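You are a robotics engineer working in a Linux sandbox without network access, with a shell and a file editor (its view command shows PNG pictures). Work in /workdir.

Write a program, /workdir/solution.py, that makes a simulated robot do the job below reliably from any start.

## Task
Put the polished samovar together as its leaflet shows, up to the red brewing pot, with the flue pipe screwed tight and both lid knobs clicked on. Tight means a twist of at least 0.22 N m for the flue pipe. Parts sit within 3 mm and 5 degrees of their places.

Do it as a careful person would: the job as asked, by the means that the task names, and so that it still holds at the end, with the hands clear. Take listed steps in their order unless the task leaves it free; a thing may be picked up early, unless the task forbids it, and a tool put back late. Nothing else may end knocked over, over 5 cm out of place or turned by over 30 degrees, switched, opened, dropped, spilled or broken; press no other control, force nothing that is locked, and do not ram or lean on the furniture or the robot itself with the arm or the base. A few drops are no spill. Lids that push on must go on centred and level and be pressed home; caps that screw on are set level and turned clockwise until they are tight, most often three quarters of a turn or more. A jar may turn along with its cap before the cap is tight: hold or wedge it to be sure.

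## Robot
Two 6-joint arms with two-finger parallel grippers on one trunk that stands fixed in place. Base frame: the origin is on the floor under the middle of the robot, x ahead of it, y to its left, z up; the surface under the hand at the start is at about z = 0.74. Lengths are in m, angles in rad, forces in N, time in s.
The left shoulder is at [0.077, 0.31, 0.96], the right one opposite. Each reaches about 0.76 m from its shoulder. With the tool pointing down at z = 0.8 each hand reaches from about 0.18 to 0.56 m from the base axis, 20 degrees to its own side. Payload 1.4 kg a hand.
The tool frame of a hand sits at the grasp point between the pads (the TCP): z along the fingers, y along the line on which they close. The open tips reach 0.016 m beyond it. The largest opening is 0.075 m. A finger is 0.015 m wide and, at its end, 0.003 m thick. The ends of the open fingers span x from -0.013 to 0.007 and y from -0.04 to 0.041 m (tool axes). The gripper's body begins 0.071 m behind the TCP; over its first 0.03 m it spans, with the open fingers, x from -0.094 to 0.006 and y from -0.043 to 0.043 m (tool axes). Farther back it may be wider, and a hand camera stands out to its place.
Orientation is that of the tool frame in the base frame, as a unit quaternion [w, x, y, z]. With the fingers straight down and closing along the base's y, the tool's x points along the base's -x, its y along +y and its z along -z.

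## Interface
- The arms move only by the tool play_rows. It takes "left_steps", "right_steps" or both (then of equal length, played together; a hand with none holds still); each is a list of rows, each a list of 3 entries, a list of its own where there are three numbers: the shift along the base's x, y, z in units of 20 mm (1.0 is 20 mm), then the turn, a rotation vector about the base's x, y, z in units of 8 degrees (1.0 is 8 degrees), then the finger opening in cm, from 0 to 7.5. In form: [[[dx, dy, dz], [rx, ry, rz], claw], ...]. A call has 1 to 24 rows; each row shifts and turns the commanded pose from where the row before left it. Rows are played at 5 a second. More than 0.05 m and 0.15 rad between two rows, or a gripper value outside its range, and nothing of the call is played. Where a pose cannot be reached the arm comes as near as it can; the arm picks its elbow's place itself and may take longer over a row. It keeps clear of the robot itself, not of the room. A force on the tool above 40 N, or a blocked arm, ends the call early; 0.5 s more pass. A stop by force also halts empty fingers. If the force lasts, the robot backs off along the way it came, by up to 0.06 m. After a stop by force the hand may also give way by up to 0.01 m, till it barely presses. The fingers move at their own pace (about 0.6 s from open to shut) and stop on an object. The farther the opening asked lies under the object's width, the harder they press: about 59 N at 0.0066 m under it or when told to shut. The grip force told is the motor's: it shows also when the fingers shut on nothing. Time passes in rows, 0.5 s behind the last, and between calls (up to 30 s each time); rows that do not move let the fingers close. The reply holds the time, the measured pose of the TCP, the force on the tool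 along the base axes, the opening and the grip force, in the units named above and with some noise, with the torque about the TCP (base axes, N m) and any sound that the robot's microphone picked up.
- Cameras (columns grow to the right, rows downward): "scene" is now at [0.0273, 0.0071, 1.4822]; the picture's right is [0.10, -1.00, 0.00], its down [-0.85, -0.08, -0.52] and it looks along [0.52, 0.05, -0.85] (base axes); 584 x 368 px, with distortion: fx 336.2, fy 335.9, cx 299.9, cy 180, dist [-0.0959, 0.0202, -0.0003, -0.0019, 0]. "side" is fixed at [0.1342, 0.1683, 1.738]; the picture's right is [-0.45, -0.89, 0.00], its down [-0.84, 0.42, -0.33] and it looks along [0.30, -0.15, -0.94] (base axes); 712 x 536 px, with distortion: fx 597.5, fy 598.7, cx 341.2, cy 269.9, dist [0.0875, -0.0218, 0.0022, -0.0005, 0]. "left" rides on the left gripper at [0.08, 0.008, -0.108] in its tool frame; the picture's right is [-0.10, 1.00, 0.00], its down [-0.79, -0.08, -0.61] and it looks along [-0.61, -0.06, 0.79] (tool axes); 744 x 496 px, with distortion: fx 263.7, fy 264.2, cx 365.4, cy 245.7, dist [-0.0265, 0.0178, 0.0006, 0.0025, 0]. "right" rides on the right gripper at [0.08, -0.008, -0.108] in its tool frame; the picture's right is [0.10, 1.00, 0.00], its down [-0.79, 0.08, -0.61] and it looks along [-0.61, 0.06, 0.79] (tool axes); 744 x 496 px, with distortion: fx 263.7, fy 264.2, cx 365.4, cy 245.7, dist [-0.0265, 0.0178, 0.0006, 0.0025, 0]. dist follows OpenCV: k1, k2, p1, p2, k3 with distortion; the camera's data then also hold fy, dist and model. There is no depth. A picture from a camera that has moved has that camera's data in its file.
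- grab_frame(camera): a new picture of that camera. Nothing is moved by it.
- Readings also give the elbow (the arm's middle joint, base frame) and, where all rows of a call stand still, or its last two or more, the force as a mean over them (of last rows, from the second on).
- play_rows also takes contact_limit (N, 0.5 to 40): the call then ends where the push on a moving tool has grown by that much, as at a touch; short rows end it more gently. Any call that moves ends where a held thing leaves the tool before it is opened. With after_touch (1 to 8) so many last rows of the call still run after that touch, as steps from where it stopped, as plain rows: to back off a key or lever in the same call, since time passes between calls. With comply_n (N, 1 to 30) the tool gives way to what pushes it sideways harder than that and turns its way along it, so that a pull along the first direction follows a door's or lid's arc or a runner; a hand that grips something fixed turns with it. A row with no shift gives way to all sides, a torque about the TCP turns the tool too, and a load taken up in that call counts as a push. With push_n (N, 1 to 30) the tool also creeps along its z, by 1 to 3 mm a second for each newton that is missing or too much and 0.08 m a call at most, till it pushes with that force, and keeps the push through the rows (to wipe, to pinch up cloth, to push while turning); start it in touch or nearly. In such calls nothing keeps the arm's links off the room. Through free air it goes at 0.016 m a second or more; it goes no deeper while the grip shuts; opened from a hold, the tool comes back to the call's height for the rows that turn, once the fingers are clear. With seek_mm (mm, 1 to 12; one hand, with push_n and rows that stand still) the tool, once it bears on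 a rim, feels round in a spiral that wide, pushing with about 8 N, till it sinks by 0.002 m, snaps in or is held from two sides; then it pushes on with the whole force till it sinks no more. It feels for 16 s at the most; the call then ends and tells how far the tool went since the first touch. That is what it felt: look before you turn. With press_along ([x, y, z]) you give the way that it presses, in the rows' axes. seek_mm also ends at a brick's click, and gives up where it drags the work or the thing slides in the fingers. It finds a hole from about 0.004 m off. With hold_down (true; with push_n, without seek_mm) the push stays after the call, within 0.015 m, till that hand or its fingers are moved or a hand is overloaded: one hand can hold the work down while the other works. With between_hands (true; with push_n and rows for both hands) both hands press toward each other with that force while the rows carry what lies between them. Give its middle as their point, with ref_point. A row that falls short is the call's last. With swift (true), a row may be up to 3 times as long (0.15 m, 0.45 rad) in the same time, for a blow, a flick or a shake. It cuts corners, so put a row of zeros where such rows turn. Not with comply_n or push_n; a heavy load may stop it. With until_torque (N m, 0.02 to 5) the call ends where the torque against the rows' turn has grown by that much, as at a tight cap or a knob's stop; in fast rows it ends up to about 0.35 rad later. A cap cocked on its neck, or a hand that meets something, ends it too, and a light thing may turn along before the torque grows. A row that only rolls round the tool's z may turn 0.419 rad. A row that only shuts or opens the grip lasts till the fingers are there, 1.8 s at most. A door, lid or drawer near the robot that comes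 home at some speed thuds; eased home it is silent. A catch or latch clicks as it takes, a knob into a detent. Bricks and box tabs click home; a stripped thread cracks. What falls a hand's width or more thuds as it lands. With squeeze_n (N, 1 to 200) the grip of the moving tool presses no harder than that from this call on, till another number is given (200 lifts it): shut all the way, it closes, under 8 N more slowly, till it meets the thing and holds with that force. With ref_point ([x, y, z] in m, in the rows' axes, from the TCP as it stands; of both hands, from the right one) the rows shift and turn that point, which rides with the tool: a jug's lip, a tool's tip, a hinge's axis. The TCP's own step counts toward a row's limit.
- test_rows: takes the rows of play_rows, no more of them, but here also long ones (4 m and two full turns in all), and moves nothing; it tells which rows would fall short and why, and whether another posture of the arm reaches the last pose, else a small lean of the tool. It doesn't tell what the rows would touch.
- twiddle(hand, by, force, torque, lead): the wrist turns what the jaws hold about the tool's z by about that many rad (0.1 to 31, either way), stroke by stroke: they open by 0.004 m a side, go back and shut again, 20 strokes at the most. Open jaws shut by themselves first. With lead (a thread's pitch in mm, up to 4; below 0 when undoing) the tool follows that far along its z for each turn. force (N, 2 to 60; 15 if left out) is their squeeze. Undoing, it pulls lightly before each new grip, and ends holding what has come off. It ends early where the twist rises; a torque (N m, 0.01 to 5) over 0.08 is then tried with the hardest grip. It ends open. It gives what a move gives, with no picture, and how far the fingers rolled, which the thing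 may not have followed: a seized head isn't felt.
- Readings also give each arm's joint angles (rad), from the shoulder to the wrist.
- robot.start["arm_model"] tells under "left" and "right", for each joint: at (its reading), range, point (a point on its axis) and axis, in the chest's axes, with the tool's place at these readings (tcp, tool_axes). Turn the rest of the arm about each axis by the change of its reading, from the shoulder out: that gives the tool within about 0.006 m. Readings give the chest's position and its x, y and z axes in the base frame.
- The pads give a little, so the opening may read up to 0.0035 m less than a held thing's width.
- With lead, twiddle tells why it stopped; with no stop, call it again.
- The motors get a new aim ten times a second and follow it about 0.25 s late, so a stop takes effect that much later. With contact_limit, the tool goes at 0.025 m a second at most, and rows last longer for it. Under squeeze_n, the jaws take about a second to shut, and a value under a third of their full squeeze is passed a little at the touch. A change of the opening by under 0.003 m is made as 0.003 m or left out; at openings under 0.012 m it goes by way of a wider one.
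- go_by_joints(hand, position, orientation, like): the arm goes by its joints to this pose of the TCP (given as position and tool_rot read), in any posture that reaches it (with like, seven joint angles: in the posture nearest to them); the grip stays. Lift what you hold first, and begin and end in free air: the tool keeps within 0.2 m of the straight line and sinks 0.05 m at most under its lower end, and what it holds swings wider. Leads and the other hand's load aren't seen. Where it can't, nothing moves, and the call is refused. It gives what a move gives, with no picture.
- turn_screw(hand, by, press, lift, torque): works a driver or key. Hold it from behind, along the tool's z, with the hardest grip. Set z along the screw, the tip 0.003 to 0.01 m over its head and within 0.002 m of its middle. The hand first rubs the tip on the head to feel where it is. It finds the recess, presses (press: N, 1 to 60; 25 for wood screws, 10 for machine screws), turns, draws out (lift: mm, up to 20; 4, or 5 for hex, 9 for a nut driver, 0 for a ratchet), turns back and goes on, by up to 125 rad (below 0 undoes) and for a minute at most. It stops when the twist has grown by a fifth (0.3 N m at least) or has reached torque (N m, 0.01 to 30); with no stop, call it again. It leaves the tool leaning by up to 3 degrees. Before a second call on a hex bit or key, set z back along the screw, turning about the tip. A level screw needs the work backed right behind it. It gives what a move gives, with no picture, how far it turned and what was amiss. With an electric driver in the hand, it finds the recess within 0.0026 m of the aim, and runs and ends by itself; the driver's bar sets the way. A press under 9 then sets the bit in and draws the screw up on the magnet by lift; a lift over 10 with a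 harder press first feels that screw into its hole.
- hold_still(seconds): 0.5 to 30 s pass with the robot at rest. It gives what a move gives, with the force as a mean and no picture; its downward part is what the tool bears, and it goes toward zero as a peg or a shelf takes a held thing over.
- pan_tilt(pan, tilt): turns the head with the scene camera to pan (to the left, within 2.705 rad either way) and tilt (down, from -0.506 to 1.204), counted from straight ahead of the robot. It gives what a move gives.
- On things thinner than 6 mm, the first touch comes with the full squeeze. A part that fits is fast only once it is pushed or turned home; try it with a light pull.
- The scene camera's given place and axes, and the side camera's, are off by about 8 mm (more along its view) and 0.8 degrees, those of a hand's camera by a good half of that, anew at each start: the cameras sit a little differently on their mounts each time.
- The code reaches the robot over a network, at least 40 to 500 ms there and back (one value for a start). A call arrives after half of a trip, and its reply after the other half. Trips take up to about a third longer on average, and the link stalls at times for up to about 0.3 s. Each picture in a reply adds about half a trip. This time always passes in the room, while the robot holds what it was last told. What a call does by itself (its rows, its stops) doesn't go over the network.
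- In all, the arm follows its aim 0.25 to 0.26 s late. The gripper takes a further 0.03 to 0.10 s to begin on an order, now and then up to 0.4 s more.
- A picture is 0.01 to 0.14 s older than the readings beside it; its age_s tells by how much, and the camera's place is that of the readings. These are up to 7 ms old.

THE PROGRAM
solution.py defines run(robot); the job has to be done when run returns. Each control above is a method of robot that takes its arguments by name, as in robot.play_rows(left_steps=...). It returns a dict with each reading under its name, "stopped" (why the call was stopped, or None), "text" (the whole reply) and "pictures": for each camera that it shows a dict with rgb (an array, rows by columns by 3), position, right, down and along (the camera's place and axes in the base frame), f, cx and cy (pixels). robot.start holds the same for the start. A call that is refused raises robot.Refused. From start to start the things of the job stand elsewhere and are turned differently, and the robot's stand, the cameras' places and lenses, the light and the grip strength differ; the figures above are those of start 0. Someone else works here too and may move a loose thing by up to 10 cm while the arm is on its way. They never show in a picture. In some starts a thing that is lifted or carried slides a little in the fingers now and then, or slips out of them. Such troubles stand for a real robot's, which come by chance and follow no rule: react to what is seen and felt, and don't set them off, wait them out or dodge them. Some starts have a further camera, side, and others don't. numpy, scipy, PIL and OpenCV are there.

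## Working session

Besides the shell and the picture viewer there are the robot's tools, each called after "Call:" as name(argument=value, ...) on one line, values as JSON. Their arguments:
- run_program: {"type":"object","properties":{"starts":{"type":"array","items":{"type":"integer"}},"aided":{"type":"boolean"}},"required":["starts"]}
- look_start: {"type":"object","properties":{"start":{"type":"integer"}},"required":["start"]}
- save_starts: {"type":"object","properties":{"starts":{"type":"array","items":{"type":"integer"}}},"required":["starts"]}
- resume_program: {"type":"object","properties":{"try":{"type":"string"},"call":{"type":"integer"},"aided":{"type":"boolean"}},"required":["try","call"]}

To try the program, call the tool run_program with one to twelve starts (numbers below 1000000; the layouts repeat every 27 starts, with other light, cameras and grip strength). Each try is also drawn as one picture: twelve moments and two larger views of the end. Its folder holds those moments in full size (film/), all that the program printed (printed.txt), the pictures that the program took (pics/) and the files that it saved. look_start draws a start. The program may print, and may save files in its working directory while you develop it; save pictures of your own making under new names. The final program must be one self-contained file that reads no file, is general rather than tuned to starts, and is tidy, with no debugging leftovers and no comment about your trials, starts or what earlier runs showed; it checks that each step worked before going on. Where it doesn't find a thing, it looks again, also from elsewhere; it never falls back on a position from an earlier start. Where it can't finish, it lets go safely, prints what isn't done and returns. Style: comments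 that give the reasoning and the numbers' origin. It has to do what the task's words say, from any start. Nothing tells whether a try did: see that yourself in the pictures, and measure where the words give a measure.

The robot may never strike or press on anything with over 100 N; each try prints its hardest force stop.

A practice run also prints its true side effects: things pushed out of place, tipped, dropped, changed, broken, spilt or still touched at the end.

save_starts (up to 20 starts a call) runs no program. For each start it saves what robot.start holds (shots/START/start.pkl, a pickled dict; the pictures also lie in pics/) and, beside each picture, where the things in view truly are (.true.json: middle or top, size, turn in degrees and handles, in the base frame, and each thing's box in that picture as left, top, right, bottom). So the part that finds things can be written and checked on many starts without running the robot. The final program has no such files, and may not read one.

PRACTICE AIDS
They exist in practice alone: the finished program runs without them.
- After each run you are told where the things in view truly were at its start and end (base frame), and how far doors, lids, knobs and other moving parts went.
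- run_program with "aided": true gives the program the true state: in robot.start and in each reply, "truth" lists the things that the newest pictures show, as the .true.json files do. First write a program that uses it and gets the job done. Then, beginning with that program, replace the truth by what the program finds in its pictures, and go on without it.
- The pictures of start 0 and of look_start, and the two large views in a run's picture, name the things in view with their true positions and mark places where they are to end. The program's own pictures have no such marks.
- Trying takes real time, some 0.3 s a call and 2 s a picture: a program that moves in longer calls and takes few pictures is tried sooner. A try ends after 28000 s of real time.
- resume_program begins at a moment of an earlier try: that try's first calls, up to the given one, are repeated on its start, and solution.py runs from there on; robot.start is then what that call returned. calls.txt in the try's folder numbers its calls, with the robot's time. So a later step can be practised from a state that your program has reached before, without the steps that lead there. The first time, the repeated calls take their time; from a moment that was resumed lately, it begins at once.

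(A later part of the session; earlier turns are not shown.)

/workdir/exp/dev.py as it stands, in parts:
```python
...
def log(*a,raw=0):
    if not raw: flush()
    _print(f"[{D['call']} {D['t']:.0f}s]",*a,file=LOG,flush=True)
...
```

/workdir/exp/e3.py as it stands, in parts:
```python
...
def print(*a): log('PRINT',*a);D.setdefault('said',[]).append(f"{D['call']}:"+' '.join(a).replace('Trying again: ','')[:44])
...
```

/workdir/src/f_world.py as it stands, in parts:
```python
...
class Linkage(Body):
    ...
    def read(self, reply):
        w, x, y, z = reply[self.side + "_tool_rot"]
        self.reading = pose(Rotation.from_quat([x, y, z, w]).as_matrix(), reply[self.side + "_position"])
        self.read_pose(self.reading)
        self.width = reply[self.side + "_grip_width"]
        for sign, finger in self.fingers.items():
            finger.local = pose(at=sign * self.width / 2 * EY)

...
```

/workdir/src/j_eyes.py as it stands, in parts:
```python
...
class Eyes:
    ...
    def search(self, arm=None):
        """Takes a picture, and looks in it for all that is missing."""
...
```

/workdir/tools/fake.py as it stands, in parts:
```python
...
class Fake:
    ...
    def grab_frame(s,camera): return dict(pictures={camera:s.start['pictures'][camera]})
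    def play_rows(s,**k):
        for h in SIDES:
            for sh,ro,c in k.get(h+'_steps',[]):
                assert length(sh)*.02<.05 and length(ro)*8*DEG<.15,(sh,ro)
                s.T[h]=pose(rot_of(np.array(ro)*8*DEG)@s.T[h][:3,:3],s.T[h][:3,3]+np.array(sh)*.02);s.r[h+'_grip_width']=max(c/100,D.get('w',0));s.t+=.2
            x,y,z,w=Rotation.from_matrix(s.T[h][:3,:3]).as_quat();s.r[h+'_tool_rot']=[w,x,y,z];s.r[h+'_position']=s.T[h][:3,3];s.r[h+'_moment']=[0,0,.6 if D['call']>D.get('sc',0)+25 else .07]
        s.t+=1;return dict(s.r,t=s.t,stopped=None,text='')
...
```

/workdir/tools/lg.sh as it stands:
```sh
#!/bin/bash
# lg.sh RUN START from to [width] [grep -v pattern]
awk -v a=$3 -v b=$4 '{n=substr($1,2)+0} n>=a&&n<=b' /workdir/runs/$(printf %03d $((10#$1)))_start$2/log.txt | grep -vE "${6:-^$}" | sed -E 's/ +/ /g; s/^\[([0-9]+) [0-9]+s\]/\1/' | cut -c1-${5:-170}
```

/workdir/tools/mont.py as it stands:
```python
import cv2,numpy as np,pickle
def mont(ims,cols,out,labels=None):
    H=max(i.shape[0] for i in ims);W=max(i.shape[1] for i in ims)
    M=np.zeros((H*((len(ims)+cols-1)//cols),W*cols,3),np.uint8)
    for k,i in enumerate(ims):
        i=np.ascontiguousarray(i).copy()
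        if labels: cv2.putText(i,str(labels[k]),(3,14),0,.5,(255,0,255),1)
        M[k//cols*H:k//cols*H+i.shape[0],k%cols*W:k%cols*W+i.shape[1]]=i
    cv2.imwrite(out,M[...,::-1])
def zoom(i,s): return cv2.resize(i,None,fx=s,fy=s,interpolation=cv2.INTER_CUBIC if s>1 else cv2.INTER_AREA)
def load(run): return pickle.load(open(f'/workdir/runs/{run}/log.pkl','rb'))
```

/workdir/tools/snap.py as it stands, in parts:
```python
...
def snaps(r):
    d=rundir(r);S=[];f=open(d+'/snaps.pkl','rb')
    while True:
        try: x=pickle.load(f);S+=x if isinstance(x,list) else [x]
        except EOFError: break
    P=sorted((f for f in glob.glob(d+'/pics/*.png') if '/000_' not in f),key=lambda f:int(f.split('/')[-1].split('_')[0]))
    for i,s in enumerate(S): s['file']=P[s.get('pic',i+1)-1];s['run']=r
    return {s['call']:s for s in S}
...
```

View /workdir/tmp/a.png

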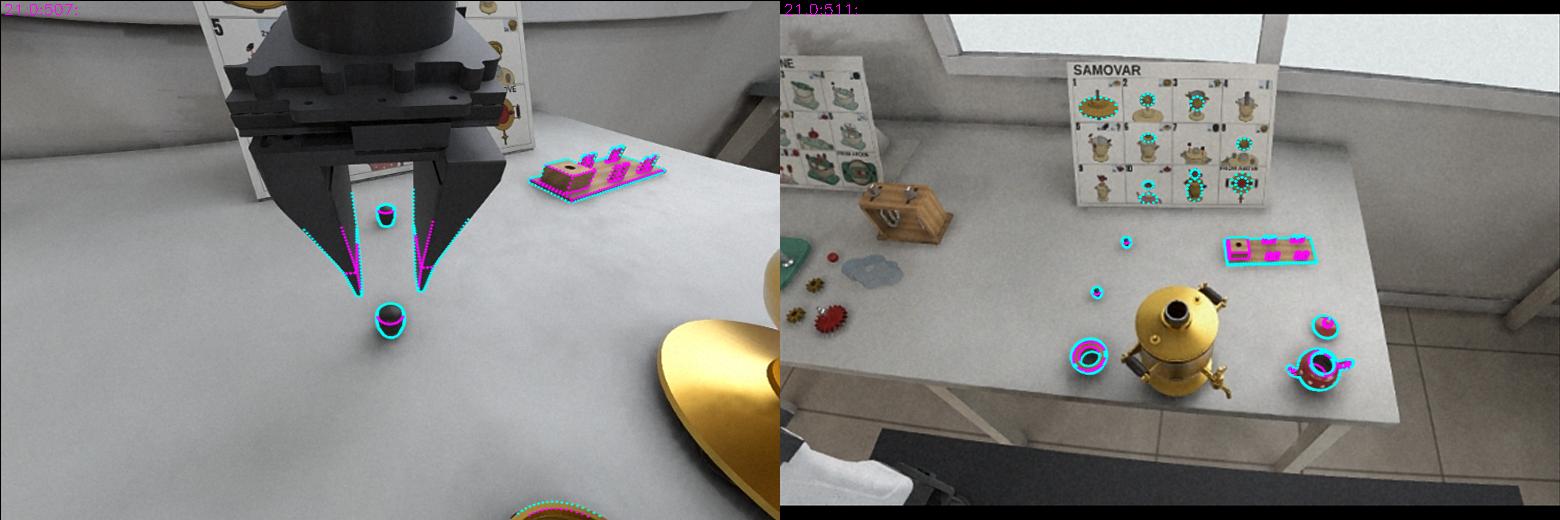

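```bash
cd /workdir; cat src/d_shapes.py; cat src/a_math.py | sed -n 1,115p
```

```text
# ----------------------------------------------------------------------------
# The parts' shapes (mm), as measured in close views of the hand cameras. Each
# stands on z = 0 and is turned as the leaflet's view from above shows it.
# ----------------------------------------------------------------------------

def tube(finish, knots):
    """Rods through (x, y, z, radius) knots."""
    return [rod(finish, a[:3], b[:3], a[3], b[3]) for a, b in zip(knots, knots[1:])]


def foot_shape():
    plate = [(0, 9), (56, 9), (60, 10.9), (60, 14.8), (42.2, 19.9), (28.3, 26.7), (29, 28.5), (29, 30), (22, 30),
             (22, 38.1), (20.1, 40.1), (4.7, 40.1, STEEL), (4.7, 71, STEEL), (3.7, 72, STEEL), (0, 72)]
    pad = [(0, 0), (5.8, 0), (8.4, 3), (8.4, 10), (0, 10)]
    return Shape(Lathe(BRASS, plate), *(Lathe(BLACK, pad, 46.2 * rot_z(k * np.pi / 3) @ EX) for k in range(6)))


def ring_shape():
    return Shape(Lathe(BRASS, [(23.4, 0), (27, 0), (27, 24), (23.4, 24), (22.8, 22), (22.8, 2)]))


def urn_shape():
    outside = [(6, 7), (28.5, 7), (29.5, 0), (33, 0), (33, 7.6), (48.4, 12.9), (54.7, 21.6), (58.5, 39.7),
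               (58.5, 100.8), (59.2, 101), (59.2, 109), (60, 110), (60, 112)]
    inside = [(r, z, TIN) for r, z in ((56.4, 112), (56.2, 42), (51, 25), (44, 16), (30, 11))] + [(6, 11, BLACK)]
    hook = ([(53.5, 71.8), (77.4, 81.5), (77.4, 97.8), (53.5, 97.8)],
            list(itertools.product((77.4, 84.7), (81.5, 87))), list(itertools.product((84.7, 91), (81.5, 97.8))))
    hooks = [Hull(BRASS, [(sx * x, sy * y, z) for x, z in piece for y in (19.7, 22.3)])
             for piece in hook for sx in (-1, 1) for sy in (-1, 1)]
    barrel = [(0, 21.8), (7.4, 21.8), (9.4, 23.8), (9.4, 46.2), (6.3, 46.2), (5.8, 44.7), (5.8, 25), (0, 25)]
    spout = [(0, -93, 33.5, 3.6), (0, -102.5, 33.5, 3.6), (0, -108.4, 28.6, 3.6), (0, -111.2, 17.3, 3.6)]
    return Shape(Lathe(BRASS, outside + inside), *hooks, Lathe(BRASS, barrel, (0, -86, 0)),
                 rod(BRASS, (0, -56, 33.5), (0, -79, 33.5), 5.1), *tube(BRASS, spout))


def pipe_shape():
    return Shape(Lathe(STEEL, [(0, 20, BLACK), (5, 20, BLACK), (5, 0), (17, 0), (17, 134), (16, 136),
                               (14.4, 136, BLACK), (14.4, 30, BLACK), (0, 30)]))


def handle_shape():
    """Unlike the others it lies along z, with its middle at 0."""
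    half = [(8.5, 7.1), (7.9, 13), (5.7, 18.2)]
    return Shape(Lathe(BLACK, [(0, -27, BRASS), (2.8, -27, BRASS), (2.8, -18.2), *((r, -z) for r, z in half[::-1]),
                               *half, (2.8, 18.2, BRASS), (2.8, 27, BRASS), (0, 27)]))


def key_shape():
    stem = [(0, 0), (3.8, 0), (4.8, 1), (4.8, 19), (8.5, 19), (8.5, 20.7), (4, 23.2), (0, 23.2)]
    loop = [(2.3, -2.4), (7.2, -2.4), (7.2, 2.4), (2.3, 2.4)]
    return Shape(box(BRASS, (-4.1, 4.1), (-2.4, 2.4), (22, 43)), Lathe(BRASS, stem),
                 *(Lathe(BRASS, loop, (x, 0, z), EY) for x, z in ((-8.4, 36.9), (8.4, 36.9), (0, 47.8))))


def lid_shape():
    plate = [(18.4, 9.3), (49, 4), (49, 0), (53, 0), (53, 6), (60, 6), (60, 8.3), (40, 11.6), (22, 16), (22, 26), (18.4, 26)]
    pin = [(0, 9), (6.4, 9), (6.4, 13), (2.6, 13), (2.6, 20.5), (1.9, 21.5), (0, 21.5)]
    return Shape(Lathe(BRASS, plate), Lathe(BRASS, pin, (-44, 0, 0)), Lathe(BRASS, pin, (44, 0, 0)))


def knob_shape():
    return Shape(Lathe(BLACK, [(0, 0), (6.4, 0), (8.6, 7), (8.9, 13), (8.2, 16.5), (4.5, 18.8), (0, 19)]))


def crown_shape():
    return Shape(Lathe(BRASS, [(18.3, 0), (22.9, 0), (22.9, 16.5), (29.4, 19.2), (30, 29), (28.3, 29), (27, 22), (17.7, 22)]))


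def pot_shape():
    outside = [(0, 0), (25, 0), (25, 8.2), (30.9, 15), (33.9, 23), (35.2, 31), (33.3, 40), (29.7, 48), (22, 54.9), (22, 58)]
    inside = [(r, z, TIN) for r, z in ((19, 58), (19, 52), (32, 36), (30, 18), (20, 4), (0, 4))]
    spout = [(-33, 0, 23.6, 7.4), (-45.3, 0, 30.6, 5.4), (-50.4, 0, 46.1, 4.1), (-57.8, 0, 53.6, 3.4)]
    bow = [(x, 0, z, 3.6) for x, z in ((29, 45.5), (44.8, 49.5), (53.9, 45.3), (56.3, 35.3), (53, 27.7), (45.8, 24), (32, 20.6))]
    return Shape(Lathe(RED, outside + inside), *tube(RED, spout), *tube(RED, bow))


def cap_shape():
    return Shape(Lathe(RED, [(0, 0), (16.5, 0), (16.5, 7), (23, 7), (23, 8.4), (13, 13), (4.8, 14.7), (6.3, 18),
                             (7.3, 22), (7.5, 26), (4.4, 28.5), (0, 29)]))


def holder_shape():
    """The handles lie in its forks, at x = 0 and x = 60."""
    fork = ((-11.9, -3.7, 23.6), (-3.7, 3.7, 13.6), (3.7, 11.9, 23.6))
    return Shape(box(WOOD, (-92, 92), (-32, 32), (0, 4.5)), box(WOOD, (-87.6, -48.2), (-19.8, 19.8), (4.5, 26)),
                 *(box(WOOD, (x + a, x + b), (sy * 19.7, sy * 23.4), (4.5, top))
                   for a, b, top in fork for x in (0, 60) for sy in (-1, 1)))


def leaflet_shape():
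    """A board that faces -x and leans back by 28 degrees. Its most colourful drawings serve as marks."""
    def on_board(right, up, out):
        return rot_y(28 * DEG) @ [-out, -right, up]

    def drawing(finish, right, up, half_width, half_height):
        return Hull(finish, [on_board(right + half_width * np.cos(a), up + half_height * np.sin(a), out)
                             for a in np.arange(10) * np.pi / 5 for out in (0, 0.3 + 0.3 * (finish == RED))])
    brass = [(-151, 216, 40, 22), (-50, 233, 14, 12), (50, 227, 14, 14), (-50, 156, 15, 9), (151, 146, 15, 13),
             (49, 43, 17, 27), (151, 61, 24, 24)]
    red = [(49, 80, 10, 10), (151, 61, 14, 14), (-52, 54, 12, 9), (-52, 23, 20, 12), (-152, 68, 7, 7)]
    board = Hull(WHITE, [on_board(*corner) for corner in itertools.product((-210, 210), (3, 302), (0, -5))])
    return Shape(*(drawing(BRASS, *mark) for mark in brass), *(drawing(RED, *mark) for mark in red), rough=[board])


import collections
import contextlib
import dataclasses
import functools
import itertools

import cv2
import numpy as np
from scipy.spatial import ConvexHull, cKDTree
from scipy.spatial.transform import Rotation

MM = 1e-3
DEG = np.pi / 180
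TABLE_Z = 0.74
EX, EY, EZ = np.eye(3)


# ----------------------------------------------------------------------------
# Poses (4 x 4 matrices) and small changes of them ([shift, rotation vector])
# ----------------------------------------------------------------------------

def rot_x(a):
    c, s = np.cos(a), np.sin(a)
    return np.array([[1, 0, 0], [0, c, -s], [0, s, c]])


def rot_y(a):
    c, s = np.cos(a), np.sin(a)
    return np.array([[c, 0, s], [0, 1, 0], [-s, 0, c]])


def rot_z(a):
    c, s = np.cos(a), np.sin(a)
    return np.array([[c, -s, 0], [s, c, 0], [0, 0, 1]])


def rot_of(vector):
    return cv2.Rodrigues(np.array(vector, float))[0]


def vector_of(rot):
    return Rotation.from_matrix(rot).as_rotvec()


def pose(rot=np.eye(3), at=(0, 0, 0)):
    out = np.eye(4)
    out[:3, :3], out[:3, 3] = rot, at
    return out


def inverse(T):
    return pose(T[:3, :3].T, -T[:3, :3].T @ T[:3, 3])


def apply(T, points):
    return np.asarray(points) @ T[:3, :3].T + T[:3, 3]


def shifted(T, by):
    return pose(T[:3, :3], T[:3, 3] + by)


def nudged(T, change):
    """T after a small change given in T's own axes."""
    return T @ pose(rot_of(change[3:]), change[:3])


def change_between(A, B):
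    """The change that `nudged` needs to get from A to B."""
    D = inverse(A) @ B
    return np.concatenate([D[:3, 3], vector_of(D[:3, :3])])


def skew(v):
    return np.array([[0, -v[2], v[1]], [v[2], 0, -v[0]], [-v[1], v[0], 0]])


def adjoint(T):
    """Expresses a small change of the frame T as a change of the frame it is given in."""
    out = np.zeros((6, 6))
    out[:3, :3] = out[3:, 3:] = T[:3, :3]
    out[:3, 3:] = skew(T[:3, 3]) @ T[:3, :3]
    return out


def length(v):
    return np.sqrt(np.square(v).sum(-1))


def unit(v):
    v = np.asarray(v, float)
    return v / (length(v)[..., None] + 1e-12)


def angle_between(a, b):
    return np.arccos(np.clip(unit(a) @ unit(b), -1, 1))


def wrap(angle, period=2 * np.pi):
    return (angle + period / 2) % period - period / 2


def bearing(v):
    return np.arctan2(v[1], v[0])


def swing(a, b):
    """The shortest rotation that takes direction a to direction b."""
    return rot_of(unit(np.cross(a, b)) * angle_between(a, b))


def ramp(x, zero, one):
    return np.clip((x - zero) / (one - zero), 0, 1)
```

```bash
cd /workdir && cat src/b_solid.py | grep -vE '^\s*$' | sed -n 1,60p; grep -n "class Shape" -A45 src/b_solid.py; cat src/c_arm.py
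```

```text
# ----------------------------------------------------------------------------
# Solids. One description serves for seeing (edges, rays) and for clearance.
# ----------------------------------------------------------------------------
ROOM, TABLE, BRASS, STEEL, TIN, BLACK, RED, WOOD, HAND, WHITE = range(10)
FAR = 9.0
CREASE = np.cos(38 * DEG)  # faces that meet more sharply than this show a line
class Lathe:
    """A turned solid. `profile` is its closed (r, z) outline in mm, anticlockwise.
    A third entry in a corner names another finish for the face that begins there."""
    def __init__(self, finish, profile, at=(0, 0, 0), axis=EZ):
        self.frame = pose(swing(EZ, np.add(axis, 1e-9 * EX)), np.array(at) * MM)
        self.back = inverse(self.frame)
        self.corner = np.array([p[:2] for p in profile], float) * MM
        self.finish, self.finishes = finish, np.array([p[2] if len(p) > 2 else finish for p in profile])
        self.side = np.roll(self.corner, -1, 0) - self.corner
        self.normal = unit(self.side[:, ::-1] * [1, -1])
        self.real = self.corner[:, 0] * 2 + self.side[:, 0] > 1e-6  # not the axis itself
        mid = (self.corner[:, 1].min() + self.corner[:, 1].max()) / 2
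        self.centre = apply(self.frame, mid * EZ)
        self.radius = length(self.corner - [0, mid]).max()
    def _spun(self, rz, turn):
        r, z = np.broadcast_to(rz, (len(turn), 2)).T
        return np.column_stack([r * np.cos(turn), r * np.sin(turn), z])
    def hit(self, eye, rays):
        """Distance along each ray to the solid, and the finish there."""
        o, d = apply(self.back, eye), rays @ self.frame[:3, :3]
        (r0, z0), (dr, dz) = self.corner[self.real].T, self.side[self.real].T
        flat = np.abs(dz) < 1e-6
        dd, od = np.square(d[:, :2]).sum(1)[:, None], (d[:, :2] @ o[:2])[:, None]
        oo, up = o[:2] @ o[:2], d[:, 2:] + 1e-12
        # A face is the cone r = k0 + k1 * t along the ray, or a flat ring.
        slope = dr / np.where(flat, 1, dz)
        k0, k1 = r0 + slope * (o[2] - z0), slope * up
        a, b, c = dd - k1 * k1 + 1e-14, od - k0 * k1, oo - k0 * k0
        root = b * b - a * c
        t = (-b - np.sign(dz) * np.sqrt(np.abs(root))) / a  # the root at which the ray enters
        along = np.where(root > 0, (o[2] + t * up - z0) / np.where(flat, 1, dz), -1)
        t[:, flat] = level = (z0[flat] - o[2]) / up
        along[:, flat] = (np.sqrt(np.abs(oo + level * (2 * od + level * dd))) - r0[flat]) / dr[flat]
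        t[(along < 0) | (along > 1) | (t < 0)] = FAR
        return t.min(1), self.finishes[self.real][t.argmin(1)]
    def distance(self, points):
        """Signed distance, negative inside."""
        p = apply(self.back, points)
        (r0, z0), (dr, dz) = self.corner[self.real].T, self.side[self.real].T
        r, z = np.hypot(p[:, 0], p[:, 1])[:, None] - r0, p[:, 2:] - z0
        s = np.clip((r * dr + z * dz) / (dr * dr + dz * dz), 0, 1)
        crossed = ((z >= 0) != (z >= dz)) & (r < dr * z / (dz + 1e-12))
        return np.hypot(r - s * dr, z - s * dz).min(1) * (1 - 2 * (crossed.sum(1) % 2))
    def edges(self, eye, spacing):
        """Points and directions of the outlines and creases that face the eye."""
        o = apply(self.back, eye)
        reach, toward = np.hypot(o[0], o[1]) + 1e-9, bearing(o)
        # A face is turned to the eye where nr * reach * cos(turn - toward) > bound.
        nr = self.normal[:, 0]
        bound = ((self.corner - [0, o[2]]) * self.normal).sum(1)
        points, ways = [np.zeros((0, 3))], [np.zeros((0, 3))]
        for i, corner in enumerate(self.corner):
            if corner[0] > 0:
                turn = np.linspace(0, 2 * np.pi, int(2 * np.pi * corner[0] / spacing) + 3, False)
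151:class Shape:
152-    """A rigid body made of solids. The `rough` ones only hide and obstruct: their edges are not used."""
153-
154-    def __init__(self, *exact, rough=()):
155-        self.exact = exact
156-        self.solids = solids = (*exact, *rough)
157-        self.centre = max(solids, key=lambda s: s.radius).centre
158-        self.radius = max(length(s.centre - self.centre) + s.radius for s in solids)
159-
160-    @functools.cached_property
161-    def skin(self):
162-        return thinned(np.vstack([s.surface(min(5 * MM, s.radius / 2) + s.radius / 50)
163-                                  for s in self.solids]), 3 * MM)
164-
165-    @functools.cached_property
166-    def coarse_skin(self):
167-        return thinned(self.skin, max(self.radius / 6, 4 * MM))
168-
169-    def hit(self, eye, rays):
170-        t, finish = np.full(len(rays), FAR), np.full(len(rays), ROOM)
171-        for solid in self.solids:
172-            near = passing(eye, rays, solid.centre, solid.radius)
173-            if len(near):
174-                here, what = solid.hit(eye, rays[near])
175-                first = here < t[near]
176-                t[near[first]], finish[near[first]] = here[first], what[first]
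177-        return t, finish
178-
179-    def distance(self, points, within):
180-        """Signed distance of each point, exact only where it is under `within`."""
181-        out = np.full(len(points), FAR)
182-        for solid in self.solids:
183-            near = np.flatnonzero(length(points - solid.centre) < solid.radius + within)
184-            if len(near):
185-                out[near] = np.minimum(out[near], solid.distance(points[near]))
186-        return out
187-
188-    def edges(self, eye, spacing):
189-        points, ways = zip(*(s.edges(eye, spacing) for s in self.exact))
190-        return np.vstack(points), np.vstack(ways)
191-
192-
193-def thinned(points, cell):
194-    return points[np.unique(np.floor(points / cell + 0.25).astype(int), axis=0, return_index=True)[1]]
195-
196-
# ----------------------------------------------------------------------------
# The arms' geometry (from robot.start["arm_model"], with all joints at zero)
# ----------------------------------------------------------------------------

SIDES = {"left": 1, "right": -1}
UPPER_ARM, FOREARM, WRIST = 0.264, np.array([-0.06, 0, 0.245]), 0.074
TOOL = np.array([0.044, 0, 0.1663])  # from where the last two axes cross to the TCP
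LINKS = [0.02 * EX, UPPER_ARM * EZ, FOREARM, WRIST * EZ, 0 * EZ, TOOL]
JOINTS = [(rot_z, 2), (rot_y, 1), (rot_y, 1), (rot_y, 1), (rot_x, 0), (rot_z, 2)]
# The first joint is kept to the front, the second off the trunk, and the elbow short of
# straight (0.24), where it would flip.
JOINT_LOW = np.array([-1.75, -0.75, 0.50, -1.536, -1.536, -2.059])
JOINT_HIGH = np.array([1.75, 1.62, 2.75, 1.536, 1.536, 2.059])
DOWN = np.diag([-1.0, 1.0, -1.0])


def shoulder(side):
    return np.array([0.06, 0.3 * SIDES[side], 0.96])


def joints_read(side, reply):
    """The six moving joints, with the same signs for both arms."""
    j, s = reply[side + "_joint angles"], -SIDES[side]
    return np.array([s * j[0], j[1], j[3], j[4], s * (j[5] - np.pi / 2), s * j[6]])


def chain(side, q):
    """The frames behind the six joints, then the tool's."""
    rot, at, frames = np.eye(3), shoulder(side), []
    for (turn, _), angle, link in zip(JOINTS, q, LINKS):
        rot = rot @ turn(angle)
        frames.append(pose(rot, at))
        at = at + rot @ link
    return frames + [pose(rot, at)]


def forward(side, q):
    return chain(side, q)[-1]


def jacobian(frames):
    """Change of the tool, in its own axes, for each rad of each joint."""
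    axes = np.array([T[:3, k] for T, (_, k) in zip(frames, JOINTS)])
    levers = frames[-1][:3, 3] - np.array(frames)[:-1, :3, 3]
    rot = frames[-1][:3, :3]
    return np.hstack([np.cross(axes, levers) @ rot, axes @ rot]).T


def joints_for(side, T):
    """The elbow-up posture that puts the tool at T; out of range where there is none."""
    x, y, z = T[:3, 3] - T[:3, :3] @ TOOL - shoulder(side)
    heading = np.arctan2(y, x)
    rot = rot_z(-heading) @ T[:3, :3]
    pitch = (np.arctan2(rot[0, 2], rot[2, 2]) + 1) % (2 * np.pi) - 1
    out, up = np.hypot(x, y) - 0.02 - WRIST * np.sin(pitch), z - WRIST * np.cos(pitch)
    fore = np.hypot(FOREARM[0], FOREARM[2])
    cos = (out * out + up * up - UPPER_ARM ** 2 - fore ** 2) / (2 * UPPER_ARM * fore)
    bend = np.arccos(max(cos, -1)) if cos < 1 else 1 - cos
    lift = np.arctan2(out, up) - np.arctan2(fore * np.sin(bend), UPPER_ARM + fore * np.cos(bend))
    elbow = bend - np.arctan2(FOREARM[0], FOREARM[2])
    return np.array([heading, lift, elbow, pitch - lift - elbow,
                     np.arctan2(-rot[1, 2], np.hypot(rot[1, 0], rot[1, 1])),
                     np.arctan2(rot[1, 0], rot[1, 1])])


def slack(q):
    """How far the nearest joint is from the end of its range, or the elbow from folding the hand onto the upper arm."""
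    return min((q - JOINT_LOW).min(), (JOINT_HIGH - q).min(), 2.8 - q[2] - q[3] / 2)


def gravity_torques(frames, load):
    """N m on each joint from rough link masses, and from `load` kg at the TCP."""
    at = np.array(frames)[:, :3, 3]
    weights = [(1, 1.2, (at[1] + at[2]) / 2), (2, 1.0, (at[2] + at[3]) / 2), (3, 0.8, at[4]),
               (5, 0.9, apply(frames[6], [-0.044, 0, -0.11])), (5, load, at[6])]
    torques = np.zeros(6)
    for link, kg, centre in weights:
        for j in range(1, link + 1):
            axis, lever = frames[j][:3, JOINTS[j][1]], centre - at[j]
            torques[j] += 9.81 * kg * (lever[0] * axis[1] - lever[1] * axis[0])
    return torques


def _finger(sign):
    """A finger in the tool's frame (mm), with its pad at y = 0; measured in the hand cameras."""
    def level(z, front, back, inner, outer):
        return [(x, sign * y, z) for x in (front, back) for y in (inner, outer)]
    tip, bend, root = (level(15.4, 6.4, -5, 0, 3), level(-6.2, 6.4, -23.4, 0.2, 6.3),
                       level(-40, 7.2, -55.3, 2.8, 17.7))
    base = [Hull(HAND, level(-39, 8, -56, 2, 19) + level(-52, 9, -94, 2, 24) + level(-62, 9, -94, 2, 24))]
    slide = box(HAND, (-14, 9), (-48, 24), (-71, -55)) if sign > 0 else box(HAND, (-94, -74), (-24, 48), (-71, -55))
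    return Shape(Hull(HAND, tip + bend), Hull(HAND, bend + root), rough=base + [slide])


FINGERS = {sign: _finger(sign) for sign in (-1, 1)}
PALM = Shape(rough=[box(HAND, (-95, 7), (-50, 50), (-87, -64)), rod(HAND, (-44, 0, -87), (-44, 0, -186), 30),
                    box(HAND, (-92, -72), (-22, 22), (-105, -87))])
CAMERA_STALK = Shape(rough=[rod(HAND, (-16, 0, -116), (72, 0, -116), 12), box(HAND, (70, 104), (-22, 22), (-134, -99))])
# The links in their joints' frames, as (joint, from, to, radius) in mm.
LIMBS = [(0, (0, 0, -60), (20, 0, 0), 55), (1, (0, 0, 0), (0, 0, 264), 50), (2, (0, 0, 0), (-60, 0, 60), 50),
         (2, (-60, 0, 60), (-60, 0, 245), 40), (3, (0, 0, -10), (0, 0, 45), 48), (3, (-80, 0, 74), (-35, 0, 74), 38)]
LIMB_SHAPES = [(j, Shape(rough=[rod(HAND, a - 0.6 * r * unit(np.subtract(b, a)),
                                    b + 0.6 * r * unit(np.subtract(b, a)), r)])) for j, a, b, r in LIMBS]
TRUNK = Shape(rough=[box(HAND, (-80, 166), (-415, 415), (740, 895)), rod(HAND, (-40, 0, 895), (-40, 0, 1400), 45)])
```

```bash
cd /workdir && for s in 7 8; do echo "== $s"; grep -E "TURN foot|STATE|MOVE (foot|urn)" runs/021_start$s/log.txt | sed -E 's/ +/ /g; s/look [lrs]+ [^|]*//' | cut -c1-170 | head -14; python - <<E
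import pickle,numpy as np
f=open('runs/021_start$s/snaps.pkl','rb');last=None
while 1:
    try: x=pickle.load(f)
    except EOFError: break
    T={t[0]:t[1] for t in x['things']};u={t['name']:t for t in x['truth']}
    if 'foot' in T and 'urn' in T:
        y=lambda T:round(np.degrees(np.arctan2(T[1,0],T[0,0])))
        r=(u['samovar foot']['yaw'],(y(T['foot'])-u['samovar foot']['yaw']+30)%60-30,u['samovar urn']['yaw'],y(T['urn']))
        if last is None or np.abs(np.subtract(r,last)).max()>2: print(x['call'],r,end='; ');last=r
E
echo; done
```

```text
== 7
[1 1s] === STATE 0foot cpu 0
[15 43s] | foot q71 d0.3,0.3 [505.6 127.4 740.1] t0.1 true [498. 124.] [740. 812.] t0 y86.0 | TURN foot lead 5.3 yaw 25
[23 65s] === STATE 0surveyed cpu 12
[79 156s] MOVE foot left cost 0.3 tilt 12 w 9 from [506.5 127.6] to [320. 30. 740.]
[107 204s] === STATE 1ring cpu 17
[170 317s] === STATE 2urn cpu 22
[228 421s] MOVE urn left cost 0.2 tilt 15 w 5 from [437.8 421.6] to [319.8 29.9 787.1]
[267 484s] === STATE 3pipe cpu 30
[475 868s] | TURN foot lead 80.2 yaw 30
[481 876s] === STATE 4handle cpu 40
[518 936s] === STATE 5handle cpu 43
[549 998s] === STATE 6key cpu 45
[591 1072s] === STATE 7lid cpu 48
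[629 1137s] === STATE 8knob cpu 50
4 (86.0, -26.0, -9.0, -10); 15 (86.0, -1.0, -9.0, -10); 95 (82.0, 0.0, -9.0, -10); 241 (81.0, 0.0, -12.0, -12); 244 (81.0, 0.0, -39.0, -39); 441 (81.0, 3.0, -36.0, -36); 475 (73.0, 17.0, -30.0, -30); 480 (73.0, 13.0, -30.0, -34); 499 (73.0, 17.0, -30.0, -30); 
== 8
[1 1s] === STATE 0foot cpu 0
[18 54s] | foot q69 d0.6,0.1 [485.1 25.6 740. ] t0.1 true [487. 33.] [740. 812.] t0 y-98.0 | TURN foot lead 6.9 yaw 22
[26 84s] === STATE 0surveyed cpu 11
[26 84s] MOVE foot left cost 0.3 tilt 24 w 9 from [483.5 25.8] to [340. 30. 740.]
[57 128s] === STATE 1ring cpu 12
[94 179s] === STATE 2urn cpu 15
[94 179s] MOVE urn left cost 0.1 tilt 15 w 5 from [502.2 368. ] to [341.3 28.1 787.1]
[125 230s] === STATE 3pipe cpu 18
[343 574s] | TURN foot lead 82.5 yaw 20
[349 581s] === STATE 4handle cpu 28
[379 629s] === STATE 5handle cpu 30
[418 687s] === STATE 6key cpu 32
[454 742s] === STATE 7lid cpu 35
[489 795s] === STATE 8knob cpu 38
4 (-98.0, -22.0, 21.0, 20); 18 (-98.0, 0.0, 21.0, 20); 45 (-101.0, -1.0, 21.0, 20); 109 (-99.0, -1.0, -40.0, -40); 330 (-108.0, 8.0, -39.0, -40); 
```

```bash
cd /workdir && for s in 7 8 2 6; do echo "== $s"; python - <<E
import re
L=open('runs/021_start$s/log.txt').read().split('\n')
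a=[i for i,l in enumerate(L) if 'STATE 3pipe' in l][0];b=[i for i,l in enumerate(L) if 'STATE 4hand' in l][0]
out=''
for l in L[a:b]:
    m=re.search(r'glide . err (\[.*?\]) z (\S+) \[(.*?)\] (-?[\d.]+)$',l)
    if m: out+=f"{float(m[4])*100:.0f}/{float(m[3].split(',')[2]):.0f} "
    elif 'opening' in l: out+='| '
    elif 'look' in l and (m:=re.search(r'urn q.*?true (\[.*?\]).*?y(-?\d+)',l)): out+=f'{m[1]}{m[2]} '
print(out[-620:])
E
done; grep -h "moving\|turned\|went" runs/021_start7/printed.txt | head -3; cat runs/021_start7/printed.txt | cut -c1-300
```

```text
== 7
| | | | | 8/3 13/5 8/4 9/3 6/8 10/5 13/7 8/8 10/7 5/7 6/6 | [294.   2.]-39 | 10/4 11/4 8/3 5/6 13/4 8/4 6/7 11/5 8/7 9/7 10/7 7/6 8/7 | [294.   2.]-39 | 12/5 11/4 9/5 7/5 6/3 9/5 5/4 9/7 7/5 8/5 6/7 12/4 6/6 | [294.   2.]-39 | 4/4 9/4 8/3 6/5 5/4 6/4 2/6 6/5 7/7 10/7 6/8 3/4 5/6 | [294.   3.]-36 | 5/4 5/5 12/8 8/4 6/4 3/6 8/4 11/6 9/6 10/6 9/8 9/4 9/7 | [294.   3.]-36 | 8/3 6/5 7/6 20/5 29/21 51/22 | 
== 8
| | | 8/2 4/2 7/4 7/4 7/6 10/4 10/4 8/6 5/5 9/5 10/5 | [327.  12.]-40 | 2/5 4/4 2/5 5/4 6/4 5/5 6/4 5/4 10/3 9/7 5/5 8/4 5/4 | [327.  12.]-40 | 9/4 5/5 11/4 2/4 6/6 5/4 6/4 9/7 9/7 7/7 3/6 9/4 6/5 | [327.  12.]-40 | 2/4 7/2 9/7 7/4 10/3 9/5 6/6 8/7 6/7 9/4 5/5 7/4 7/4 | [327.  12.]-40 | 9/5 9/5 3/5 7/4 3/6 9/3 9/5 8/4 9/7 7/6 11/8 8/7 23/2 0/19 -3/19 8/19 | [323.   9.]-39 | 6/21 9/5 6/5 27/6 36/22 48/22 | 
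== 2
| | | | | 11/4 10/4 10/4 7/6 0/3 9/4 8/6 7/5 6/5 4/5 8/7 12/6 | [319.  11.]-39 | 11/3 9/3 8/5 3/6 10/3 5/4 8/5 7/7 5/7 5/5 8/7 8/5 9/5 | [319.  11.]-39 | 13/4 11/5 -1/6 12/3 0/8 3/4 7/7 11/5 5/6 8/4 9/7 5/6 13/6 | [319.  11.]-39 | 9/3 8/4 8/7 8/4 8/4 6/5 6/5 8/2 10/4 8/6 6/5 6/6 4/6 | [319.  11.]-39 | 0/5 10/3 2/5 -2/5 8/5 6/6 4/4 4/4 8/6 5/7 2/4 12/6 44/6 12/20 34/22 | [319.  11.]-39 | 57/21 | 
== 6
| | | 5/7 10/3 | [354.  76.]-39 | 10/4 7/3 7/2 11/5 14/3 8/7 8/6 13/6 8/7 8/6 6/6 6/6 7/6 | [354.  76.]-39 | 11/5 10/6 5/5 7/5 7/4 8/6 7/4 11/5 14/7 4/5 5/5 8/6 5/5 | [354.  76.]-39 | 3/4 7/4 10/5 0/2 11/5 9/3 9/2 7/6 9/5 6/6 2/6 5/6 1/4 | [354.  76.]-39 | 5/4 9/4 11/6 10/5 10/4 7/7 9/6 5/6 6/7 8/3 5/4 8/6 5/5 | [354.  76.]-39 | 11/3 11/4 8/4 7/6 5/6 3/6 6/6 5/5 14/5 42/5 69/21 | 
CHECK foot:0.0mm,-17d,t0 cpu 66 []
```

```bash
cd /workdir && cat > tools/yaws.py <<'E'
import pickle,numpy as np,sys,glob,re
for d in sorted(glob.glob(f'/workdir/runs/{int(sys.argv[1]):03d}_start*'),key=lambda d:int(d.split('start')[1])):
    L=open(d+'/log.txt').read();m=re.search(r'\[(\d+) \d+s\] === STATE 3pipe',L)
    if not m: continue
    f=open(d+'/snaps.pkl','rb');last=None;out=''
    while 1:
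        try: x=pickle.load(f)
        except EOFError: break
        if x['call']<int(m[1]): continue
        u={t['name']:t for t in x['truth']};r=np.array([u[k]['yaw'] for k in('samovar foot','vent ring','samovar urn')]+[1e3*v for v in u['samovar foot']['centre'][:2]])
        if last is None: last=r;out+=f'rel {(r[0]-r[2]+30)%60-30:.0f};'
        d_=(r-last+180)%360-180
        if np.abs(d_).max()>1.5: out+=f" {x['call']}:{d_.round().astype(int).tolist()}";last=r
    print(d.split('start')[1],out,'tight at',(re.search(r'\[(\d+) \d+s\] === STATE 4hand',L) or [0,0])[1])
E
python tools/yaws.py 21; python tools/yaws.py 17; bash tools/lg.sh 21 8 322 343 150 'look'
```

```text
0 rel -1; tight at 369
2 rel 1; tight at 386
4 rel 0; tight at 351
5 rel -3; tight at 412
6 rel 1; 383:[-2, -2, -1, -1, 0] tight at 389
7 rel 0; 441:[0, -2, 3, 1, 1] 475:[-8, -2, 6, 0, -6] tight at 481
8 rel 1; 330:[-9, -2, 1, -3, -3] tight at 349
10 rel 1; 472:[-6, -6, -6, 4, 0] tight at 478
11 rel 1; 432:[-2, -2, -2, -1, 0] tight at 438
12 rel 1; tight at 367
14 rel -2; 413:[-1, -1, -2, 1, 1] tight at 419
1 rel 0; tight at 691
4 rel 0; tight at 617
6 rel 0; tight at 802
9 rel -2; tight at 716
10 rel 1; tight at 934
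13 rel 0; 757:[0, -1, -2, 0, 0] 1150:[0, -1, -2, 0, 0] 1465:[0, -2, -1, 0, 0] 1745:[0, 0, -2, 0, 0] 2076:[0, -2, -1, 0, 0] 2268:[0, 0, -2, 0, 0] tight at 0
322 glide l err [ 6.1 2.6 -3.4] z 793.7 [2.7, -0.8, 19.1] 0.0
323 glide l err [ 5.7 2.7 -1.5] z 792.2 [3.4, 0.4, 18.7] -0.03
324 glide l err [ 6.3 2.4 -0.4] z 791.9 [2.4, -1.2, 19.0] 0.08
327 opening 56.0 width 56.5 0.0
332 glide l err [-3.8 2.2 -3.7] z 915.5 [2.6, -1.0, 0.8] L
333 glide l err [ 3.4 -1.8 4.1] z 923.3 [0.6, -0.9, -1.0] L
334 glide l err [-0.9 0.5 -1.4] z 917.8 [1.5, -0.4, 1.0] L
335 opening 0.0 width 32.8 60.1
336 glide l err [-3.5 3.9 -3.8] z 788.0 [-1.8, -1.2, 21.0] 0.06
337 glide l err [-0.2 1.3 2.1] z 790.1 [-3.1, 2.0, 5.0] 0.09
338 glide l err [-1.3 2.3 -0.3] z 789.9 [-2.5, 2.1, 5.1] 0.06
339 glide l err [-1.1 2.7 -0.1] z 789.8 [-0.4, 1.2, 6.2] 0.27
340 glide l err [-1.6 3.9 -2.7] z 787.3 [0.3, 1.8, 22.3] 0.36
341 glide l err [-1. 3.5 0.2] z 787.6 [1.6, -0.3, 22.2] 0.48
342 bear 2 z 790.5 [-2.6, 2.8, 0.1]
```

```bash
cd /workdir && bash tools/lg.sh 21 8 304 321 150 'look'; bash tools/lg.sh 21 7 424 441 150 look;  bash tools/lg.sh 21 7 464 475 150 look; tail -n +319 runs/021_start8/calls.txt | head -6
```

```text
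306 glide l err [-1.1 -0.4 0.9] z 927.4 [-3.3, 1.7, -0.3] L
307 glide l err [-0.3 -0.1 -0.8] z 925.7 [-3.5, 1.6, -1.0] L
308 opening 0.0 width 33.0 60.2
309 glide l err [-0.9 2.4 -1.4] z 797.7 [-5.2, 2.5, 4.9] 0.09
310 glide l err [-2.2 1.4 0.1] z 797.8 [-3.4, 3.0, 5.2] 0.09
311 glide l err [-2.6 2. -0.3] z 797.5 [-2.9, 2.8, 4.7] 0.03
312 glide l err [-2.4 2.2 -0.2] z 797.3 [-5.7, 6.3, 3.9] 0.07
313 glide l err [-1.9 2.7 0.1] z 797.4 [-0.9, 2.8, 6.3] 0.03
314 glide l err [-1.4 3.4 0.1] z 797.5 [-2.7, 3.8, 3.1] 0.09
315 glide l err [-0.6 2.9 0.2] z 797.7 [-0.8, -0.3, 4.9] 0.09
316 glide l err [-0.2 3.3 -0. ] z 797.7 [-0.9, 0.6, 3.6] 0.08
317 glide l err [0.5 3.7 0.2] z 797.8 [4.4, -3.5, 6.6] 0.09
318 glide l err [ 1.1 3.5 -0.1] z 797.8 [3.9, -2.3, 5.9] 0.07
319 glide l err [ 1.8 3.2 -0.6] z 797.2 [2.3, -2.8, 8.1] 0.11
320 glide l err [2.6 2.6 0.2] z 797.4 [4.9, -3.4, 6.6] 0.08
321 glide l err [ 2.4 2.7 -0.4] z 797.0 [-0.2, 0.1, 1.9] 0.23
424 glide l err [ 0.1 2.3 -0.1] z 798.7 [-2.8, 4.3, 3.5] 0.09
425 glide l err [-0.1 2.3 -0.1] z 798.6 [-3.7, 4.2, 3.4] 0.08
426 glide l err [ 0.1 2.7 -0. ] z 798.6 [-3.2, 3.6, 5.1] 0.06
427 glide l err [-0.2 2.7 0.1] z 798.6 [-3.3, 3.7, 4.2] 0.05
428 glide l err [ 0.4 2.9 -0. ] z 798.6 [-2.4, 2.7, 3.5] 0.06
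429 glide l err [0.8 3.1 0.1] z 798.8 [-0.2, 1.6, 6.0] 0.02
430 glide l err [1.3 2.2 0.2] z 798.9 [1.2, 0.3, 4.8] 0.06
431 glide l err [ 2. 2.2 -0.3] z 798.6 [4.9, -2.0, 7.3] 0.07
432 glide l err [2.3 2.1 0.1] z 798.8 [3.1, 0.3, 6.9] 0.1
433 glide l err [ 2.6 2. -0.3] z 798.5 [4.6, -3.8, 7.9] 0.06
434 glide l err [ 2.7 1.6 -0.1] z 798.4 [2.1, 0.0, 4.4] 0.03
435 glide l err [ 2.6 1.5 -0.1] z 798.3 [2.7, -0.8, 6.4] 0.05
438 opening 56.0 width 56.2 0.1
465 glide l err [1.8 0.6 0.7] z 926.1 [-2.8, 2.9, -2.0] L
466 glide l err [-0.1 0.5 -0.8] z 924.5 [2.1, -1.2, -0.7] L
467 opening 0.0 width 33.4 57.4
468 glide l err [ 4.6 2.6 -2.4] z 795.6 [-1.2, -0.9, 3.3] 0.08
469 glide l err [6.5 1.5 0.5] z 796.0 [-0.2, 1.0, 5.1] 0.06
470 glide l err [7.7 0.1 0. ] z 796.0 [-0.3, 0.7, 5.9] 0.07
471 glide l err [11. -2.9 -0.3] z 795.7 [-0.4, 0.4, 5.3] 0.2
472 glide l err [12. -2.8 -3.5] z 792.1 [-1.1, -0.3, 20.9] 0.29
473 glide l err [11.5 -3.5 -0.8] z 791.2 [-0.6, -0.6, 22.0] 0.51
474 bear 2 z 793.0 [0.5, -1.0, 3.4]
319 529.4 s play_rows
320 530.8 s play_rows
321 532.2 s play_rows
322 534.5 s play_rows
323 535.5 s play_rows
324 536.5 s play_rows
```

```bash
cd /workdir && export OMP_NUM_THREADS=1; grep -E "look" runs/021_start7/log.txt | awk '{n=substr($1,2)+0} n>=400&&n<=481' | sed -E 's/ +/ /g' | cut -c1-230; bash tools/lg.sh 21 7 442 462 150 look; python tools/snap.py "21.7:463: 21.7:464: 21.7:475: 21.7:481:" 780 60
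```

```text
[419 769s] look lr foot80 pot65 foot71 hold81 | urn q75 d0.2,0.0 [319.7 29.4 787.1] t0.2 true [294. 2.] [787. 899.] t0 y-39.0 | pipe q60 d1.7,0.3 [320.4 30.2 800.1] t0.2 true [312. 25.] [800. 936.] t0 y-106.0
[442 809s] look lr foot79 pot65 foot70 hold80 | urn q74 d1.8,2.6 [318.5 30.8 787.1] t0.2 true [294. 3.] [787. 899.] t0 y-36.0 | pipe q61 d2.8,0.2 [320.4 30.6 799.1] t0.1 true [313. 26.] [799. 935.] t0 y32.0
[464 848s] look lr foot77 pot64 foot71 hold81 | urn q74 d1.1,0.4 [318.4 30.3 787.1] t0.3 true [294. 3.] [787. 899.] t0 y-36.0 | pipe q61 d1.6,0.5 [320. 30.3 798. ] t0.2 true [313. 26.] [798. 934.] t0 y165.0
[475 868s] look r | TURN foot lead 80.2 yaw 30
[481 876s] look lr urn74 pot67 urn71 hold82 | foot q78 d1.9,0.1 [319.7 24.6 739.9] t0.3 true [313. 20.] [740. 812.] t0 y73.0 | pipe q70 d8.4,1.5 [321.3 24.6 797.6] t0.5 true [313. 20.] [798. 934.] t0 y136.0
443 glide l err [0.9 0.2 0.1] z 926.6 [1.1, -2.2, 1.3] L
444 opening 0.0 width 33.1 56.8
445 glide l err [ 1.2 2. -1.5] z 797.6 [-2.3, 0.9, 3.5] 0.05
446 glide l err [2. 1.9 0. ] z 797.7 [-1.5, 1.9, 5.2] 0.05
447 glide l err [3. 1.9 0. ] z 797.7 [1.1, -0.2, 7.7] 0.12
448 glide l err [ 3.1 1.3 -0.2] z 797.4 [-2.3, 3.6, 4.1] 0.08
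449 glide l err [ 3.9 1.4 -0.2] z 797.2 [-3.9, 6.4, 3.9] 0.06
450 glide l err [4.4 0.6 0.2] z 797.3 [0.8, 1.7, 5.6] 0.03
451 glide l err [ 4.6 -0.1 -0. ] z 797.3 [-1.4, 3.4, 4.5] 0.08
452 glide l err [ 4.4 -0.2 0.2] z 797.4 [2.2, 0.1, 5.9] 0.11
453 glide l err [ 4.5 -0.7 -0.3] z 797.1 [2.7, -2.0, 6.1] 0.09
454 glide l err [ 4.2 -1.6 0.1] z 797.2 [4.9, -3.7, 6.5] 0.1
455 glide l err [ 3.6 -1.8 -0.2] z 797.0 [4.6, -3.3, 8.4] 0.09
456 glide l err [ 2.6 -1.7 -0.2] z 796.8 [0.8, 1.8, 3.7] 0.09
457 glide l err [ 3. -2.9 -0. ] z 796.7 [4.6, -3.7, 6.7] 0.09
460 opening 56.0 width 55.5 0.1
```

View /workdir/tmp/a.png

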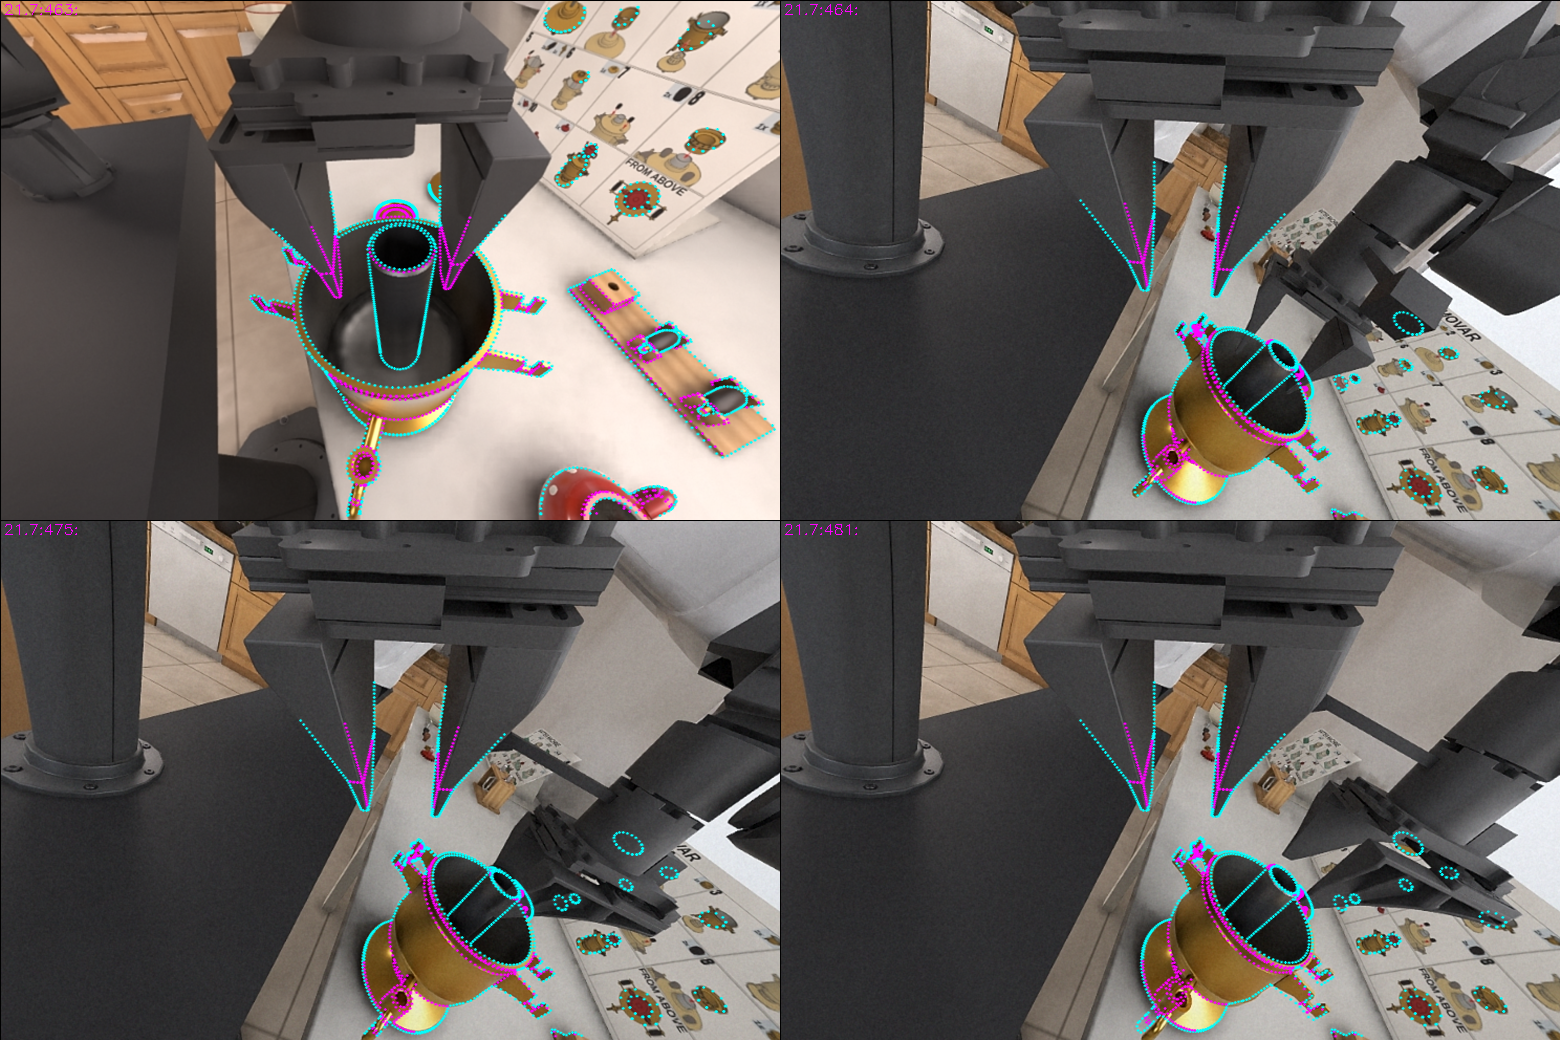

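```bash
cd /workdir; cat src/a_math.py src/b_solid.py src/c_arm.py > solution.py; cat >> solution.py <<'E'
def run(robot):
    r=robot.start
    print({k:r[k] for k in r if k.startswith('left_')})
    def show():
        t=robot.grab_frame(camera='right')['truth']
        print([(u['name'][-4:],u['centre'],u['tilt'],u['yaw']) for u in t if u['name'] in('samovar foot','samovar urn','flue pipe')])
    show()
    r=robot.play_rows(left_steps=[[[0,0,0],[0,0,0],5.6]]*4)
    print(r['left_position'],r['left_joint angles']);show()
E
```

```text
(no output)
```

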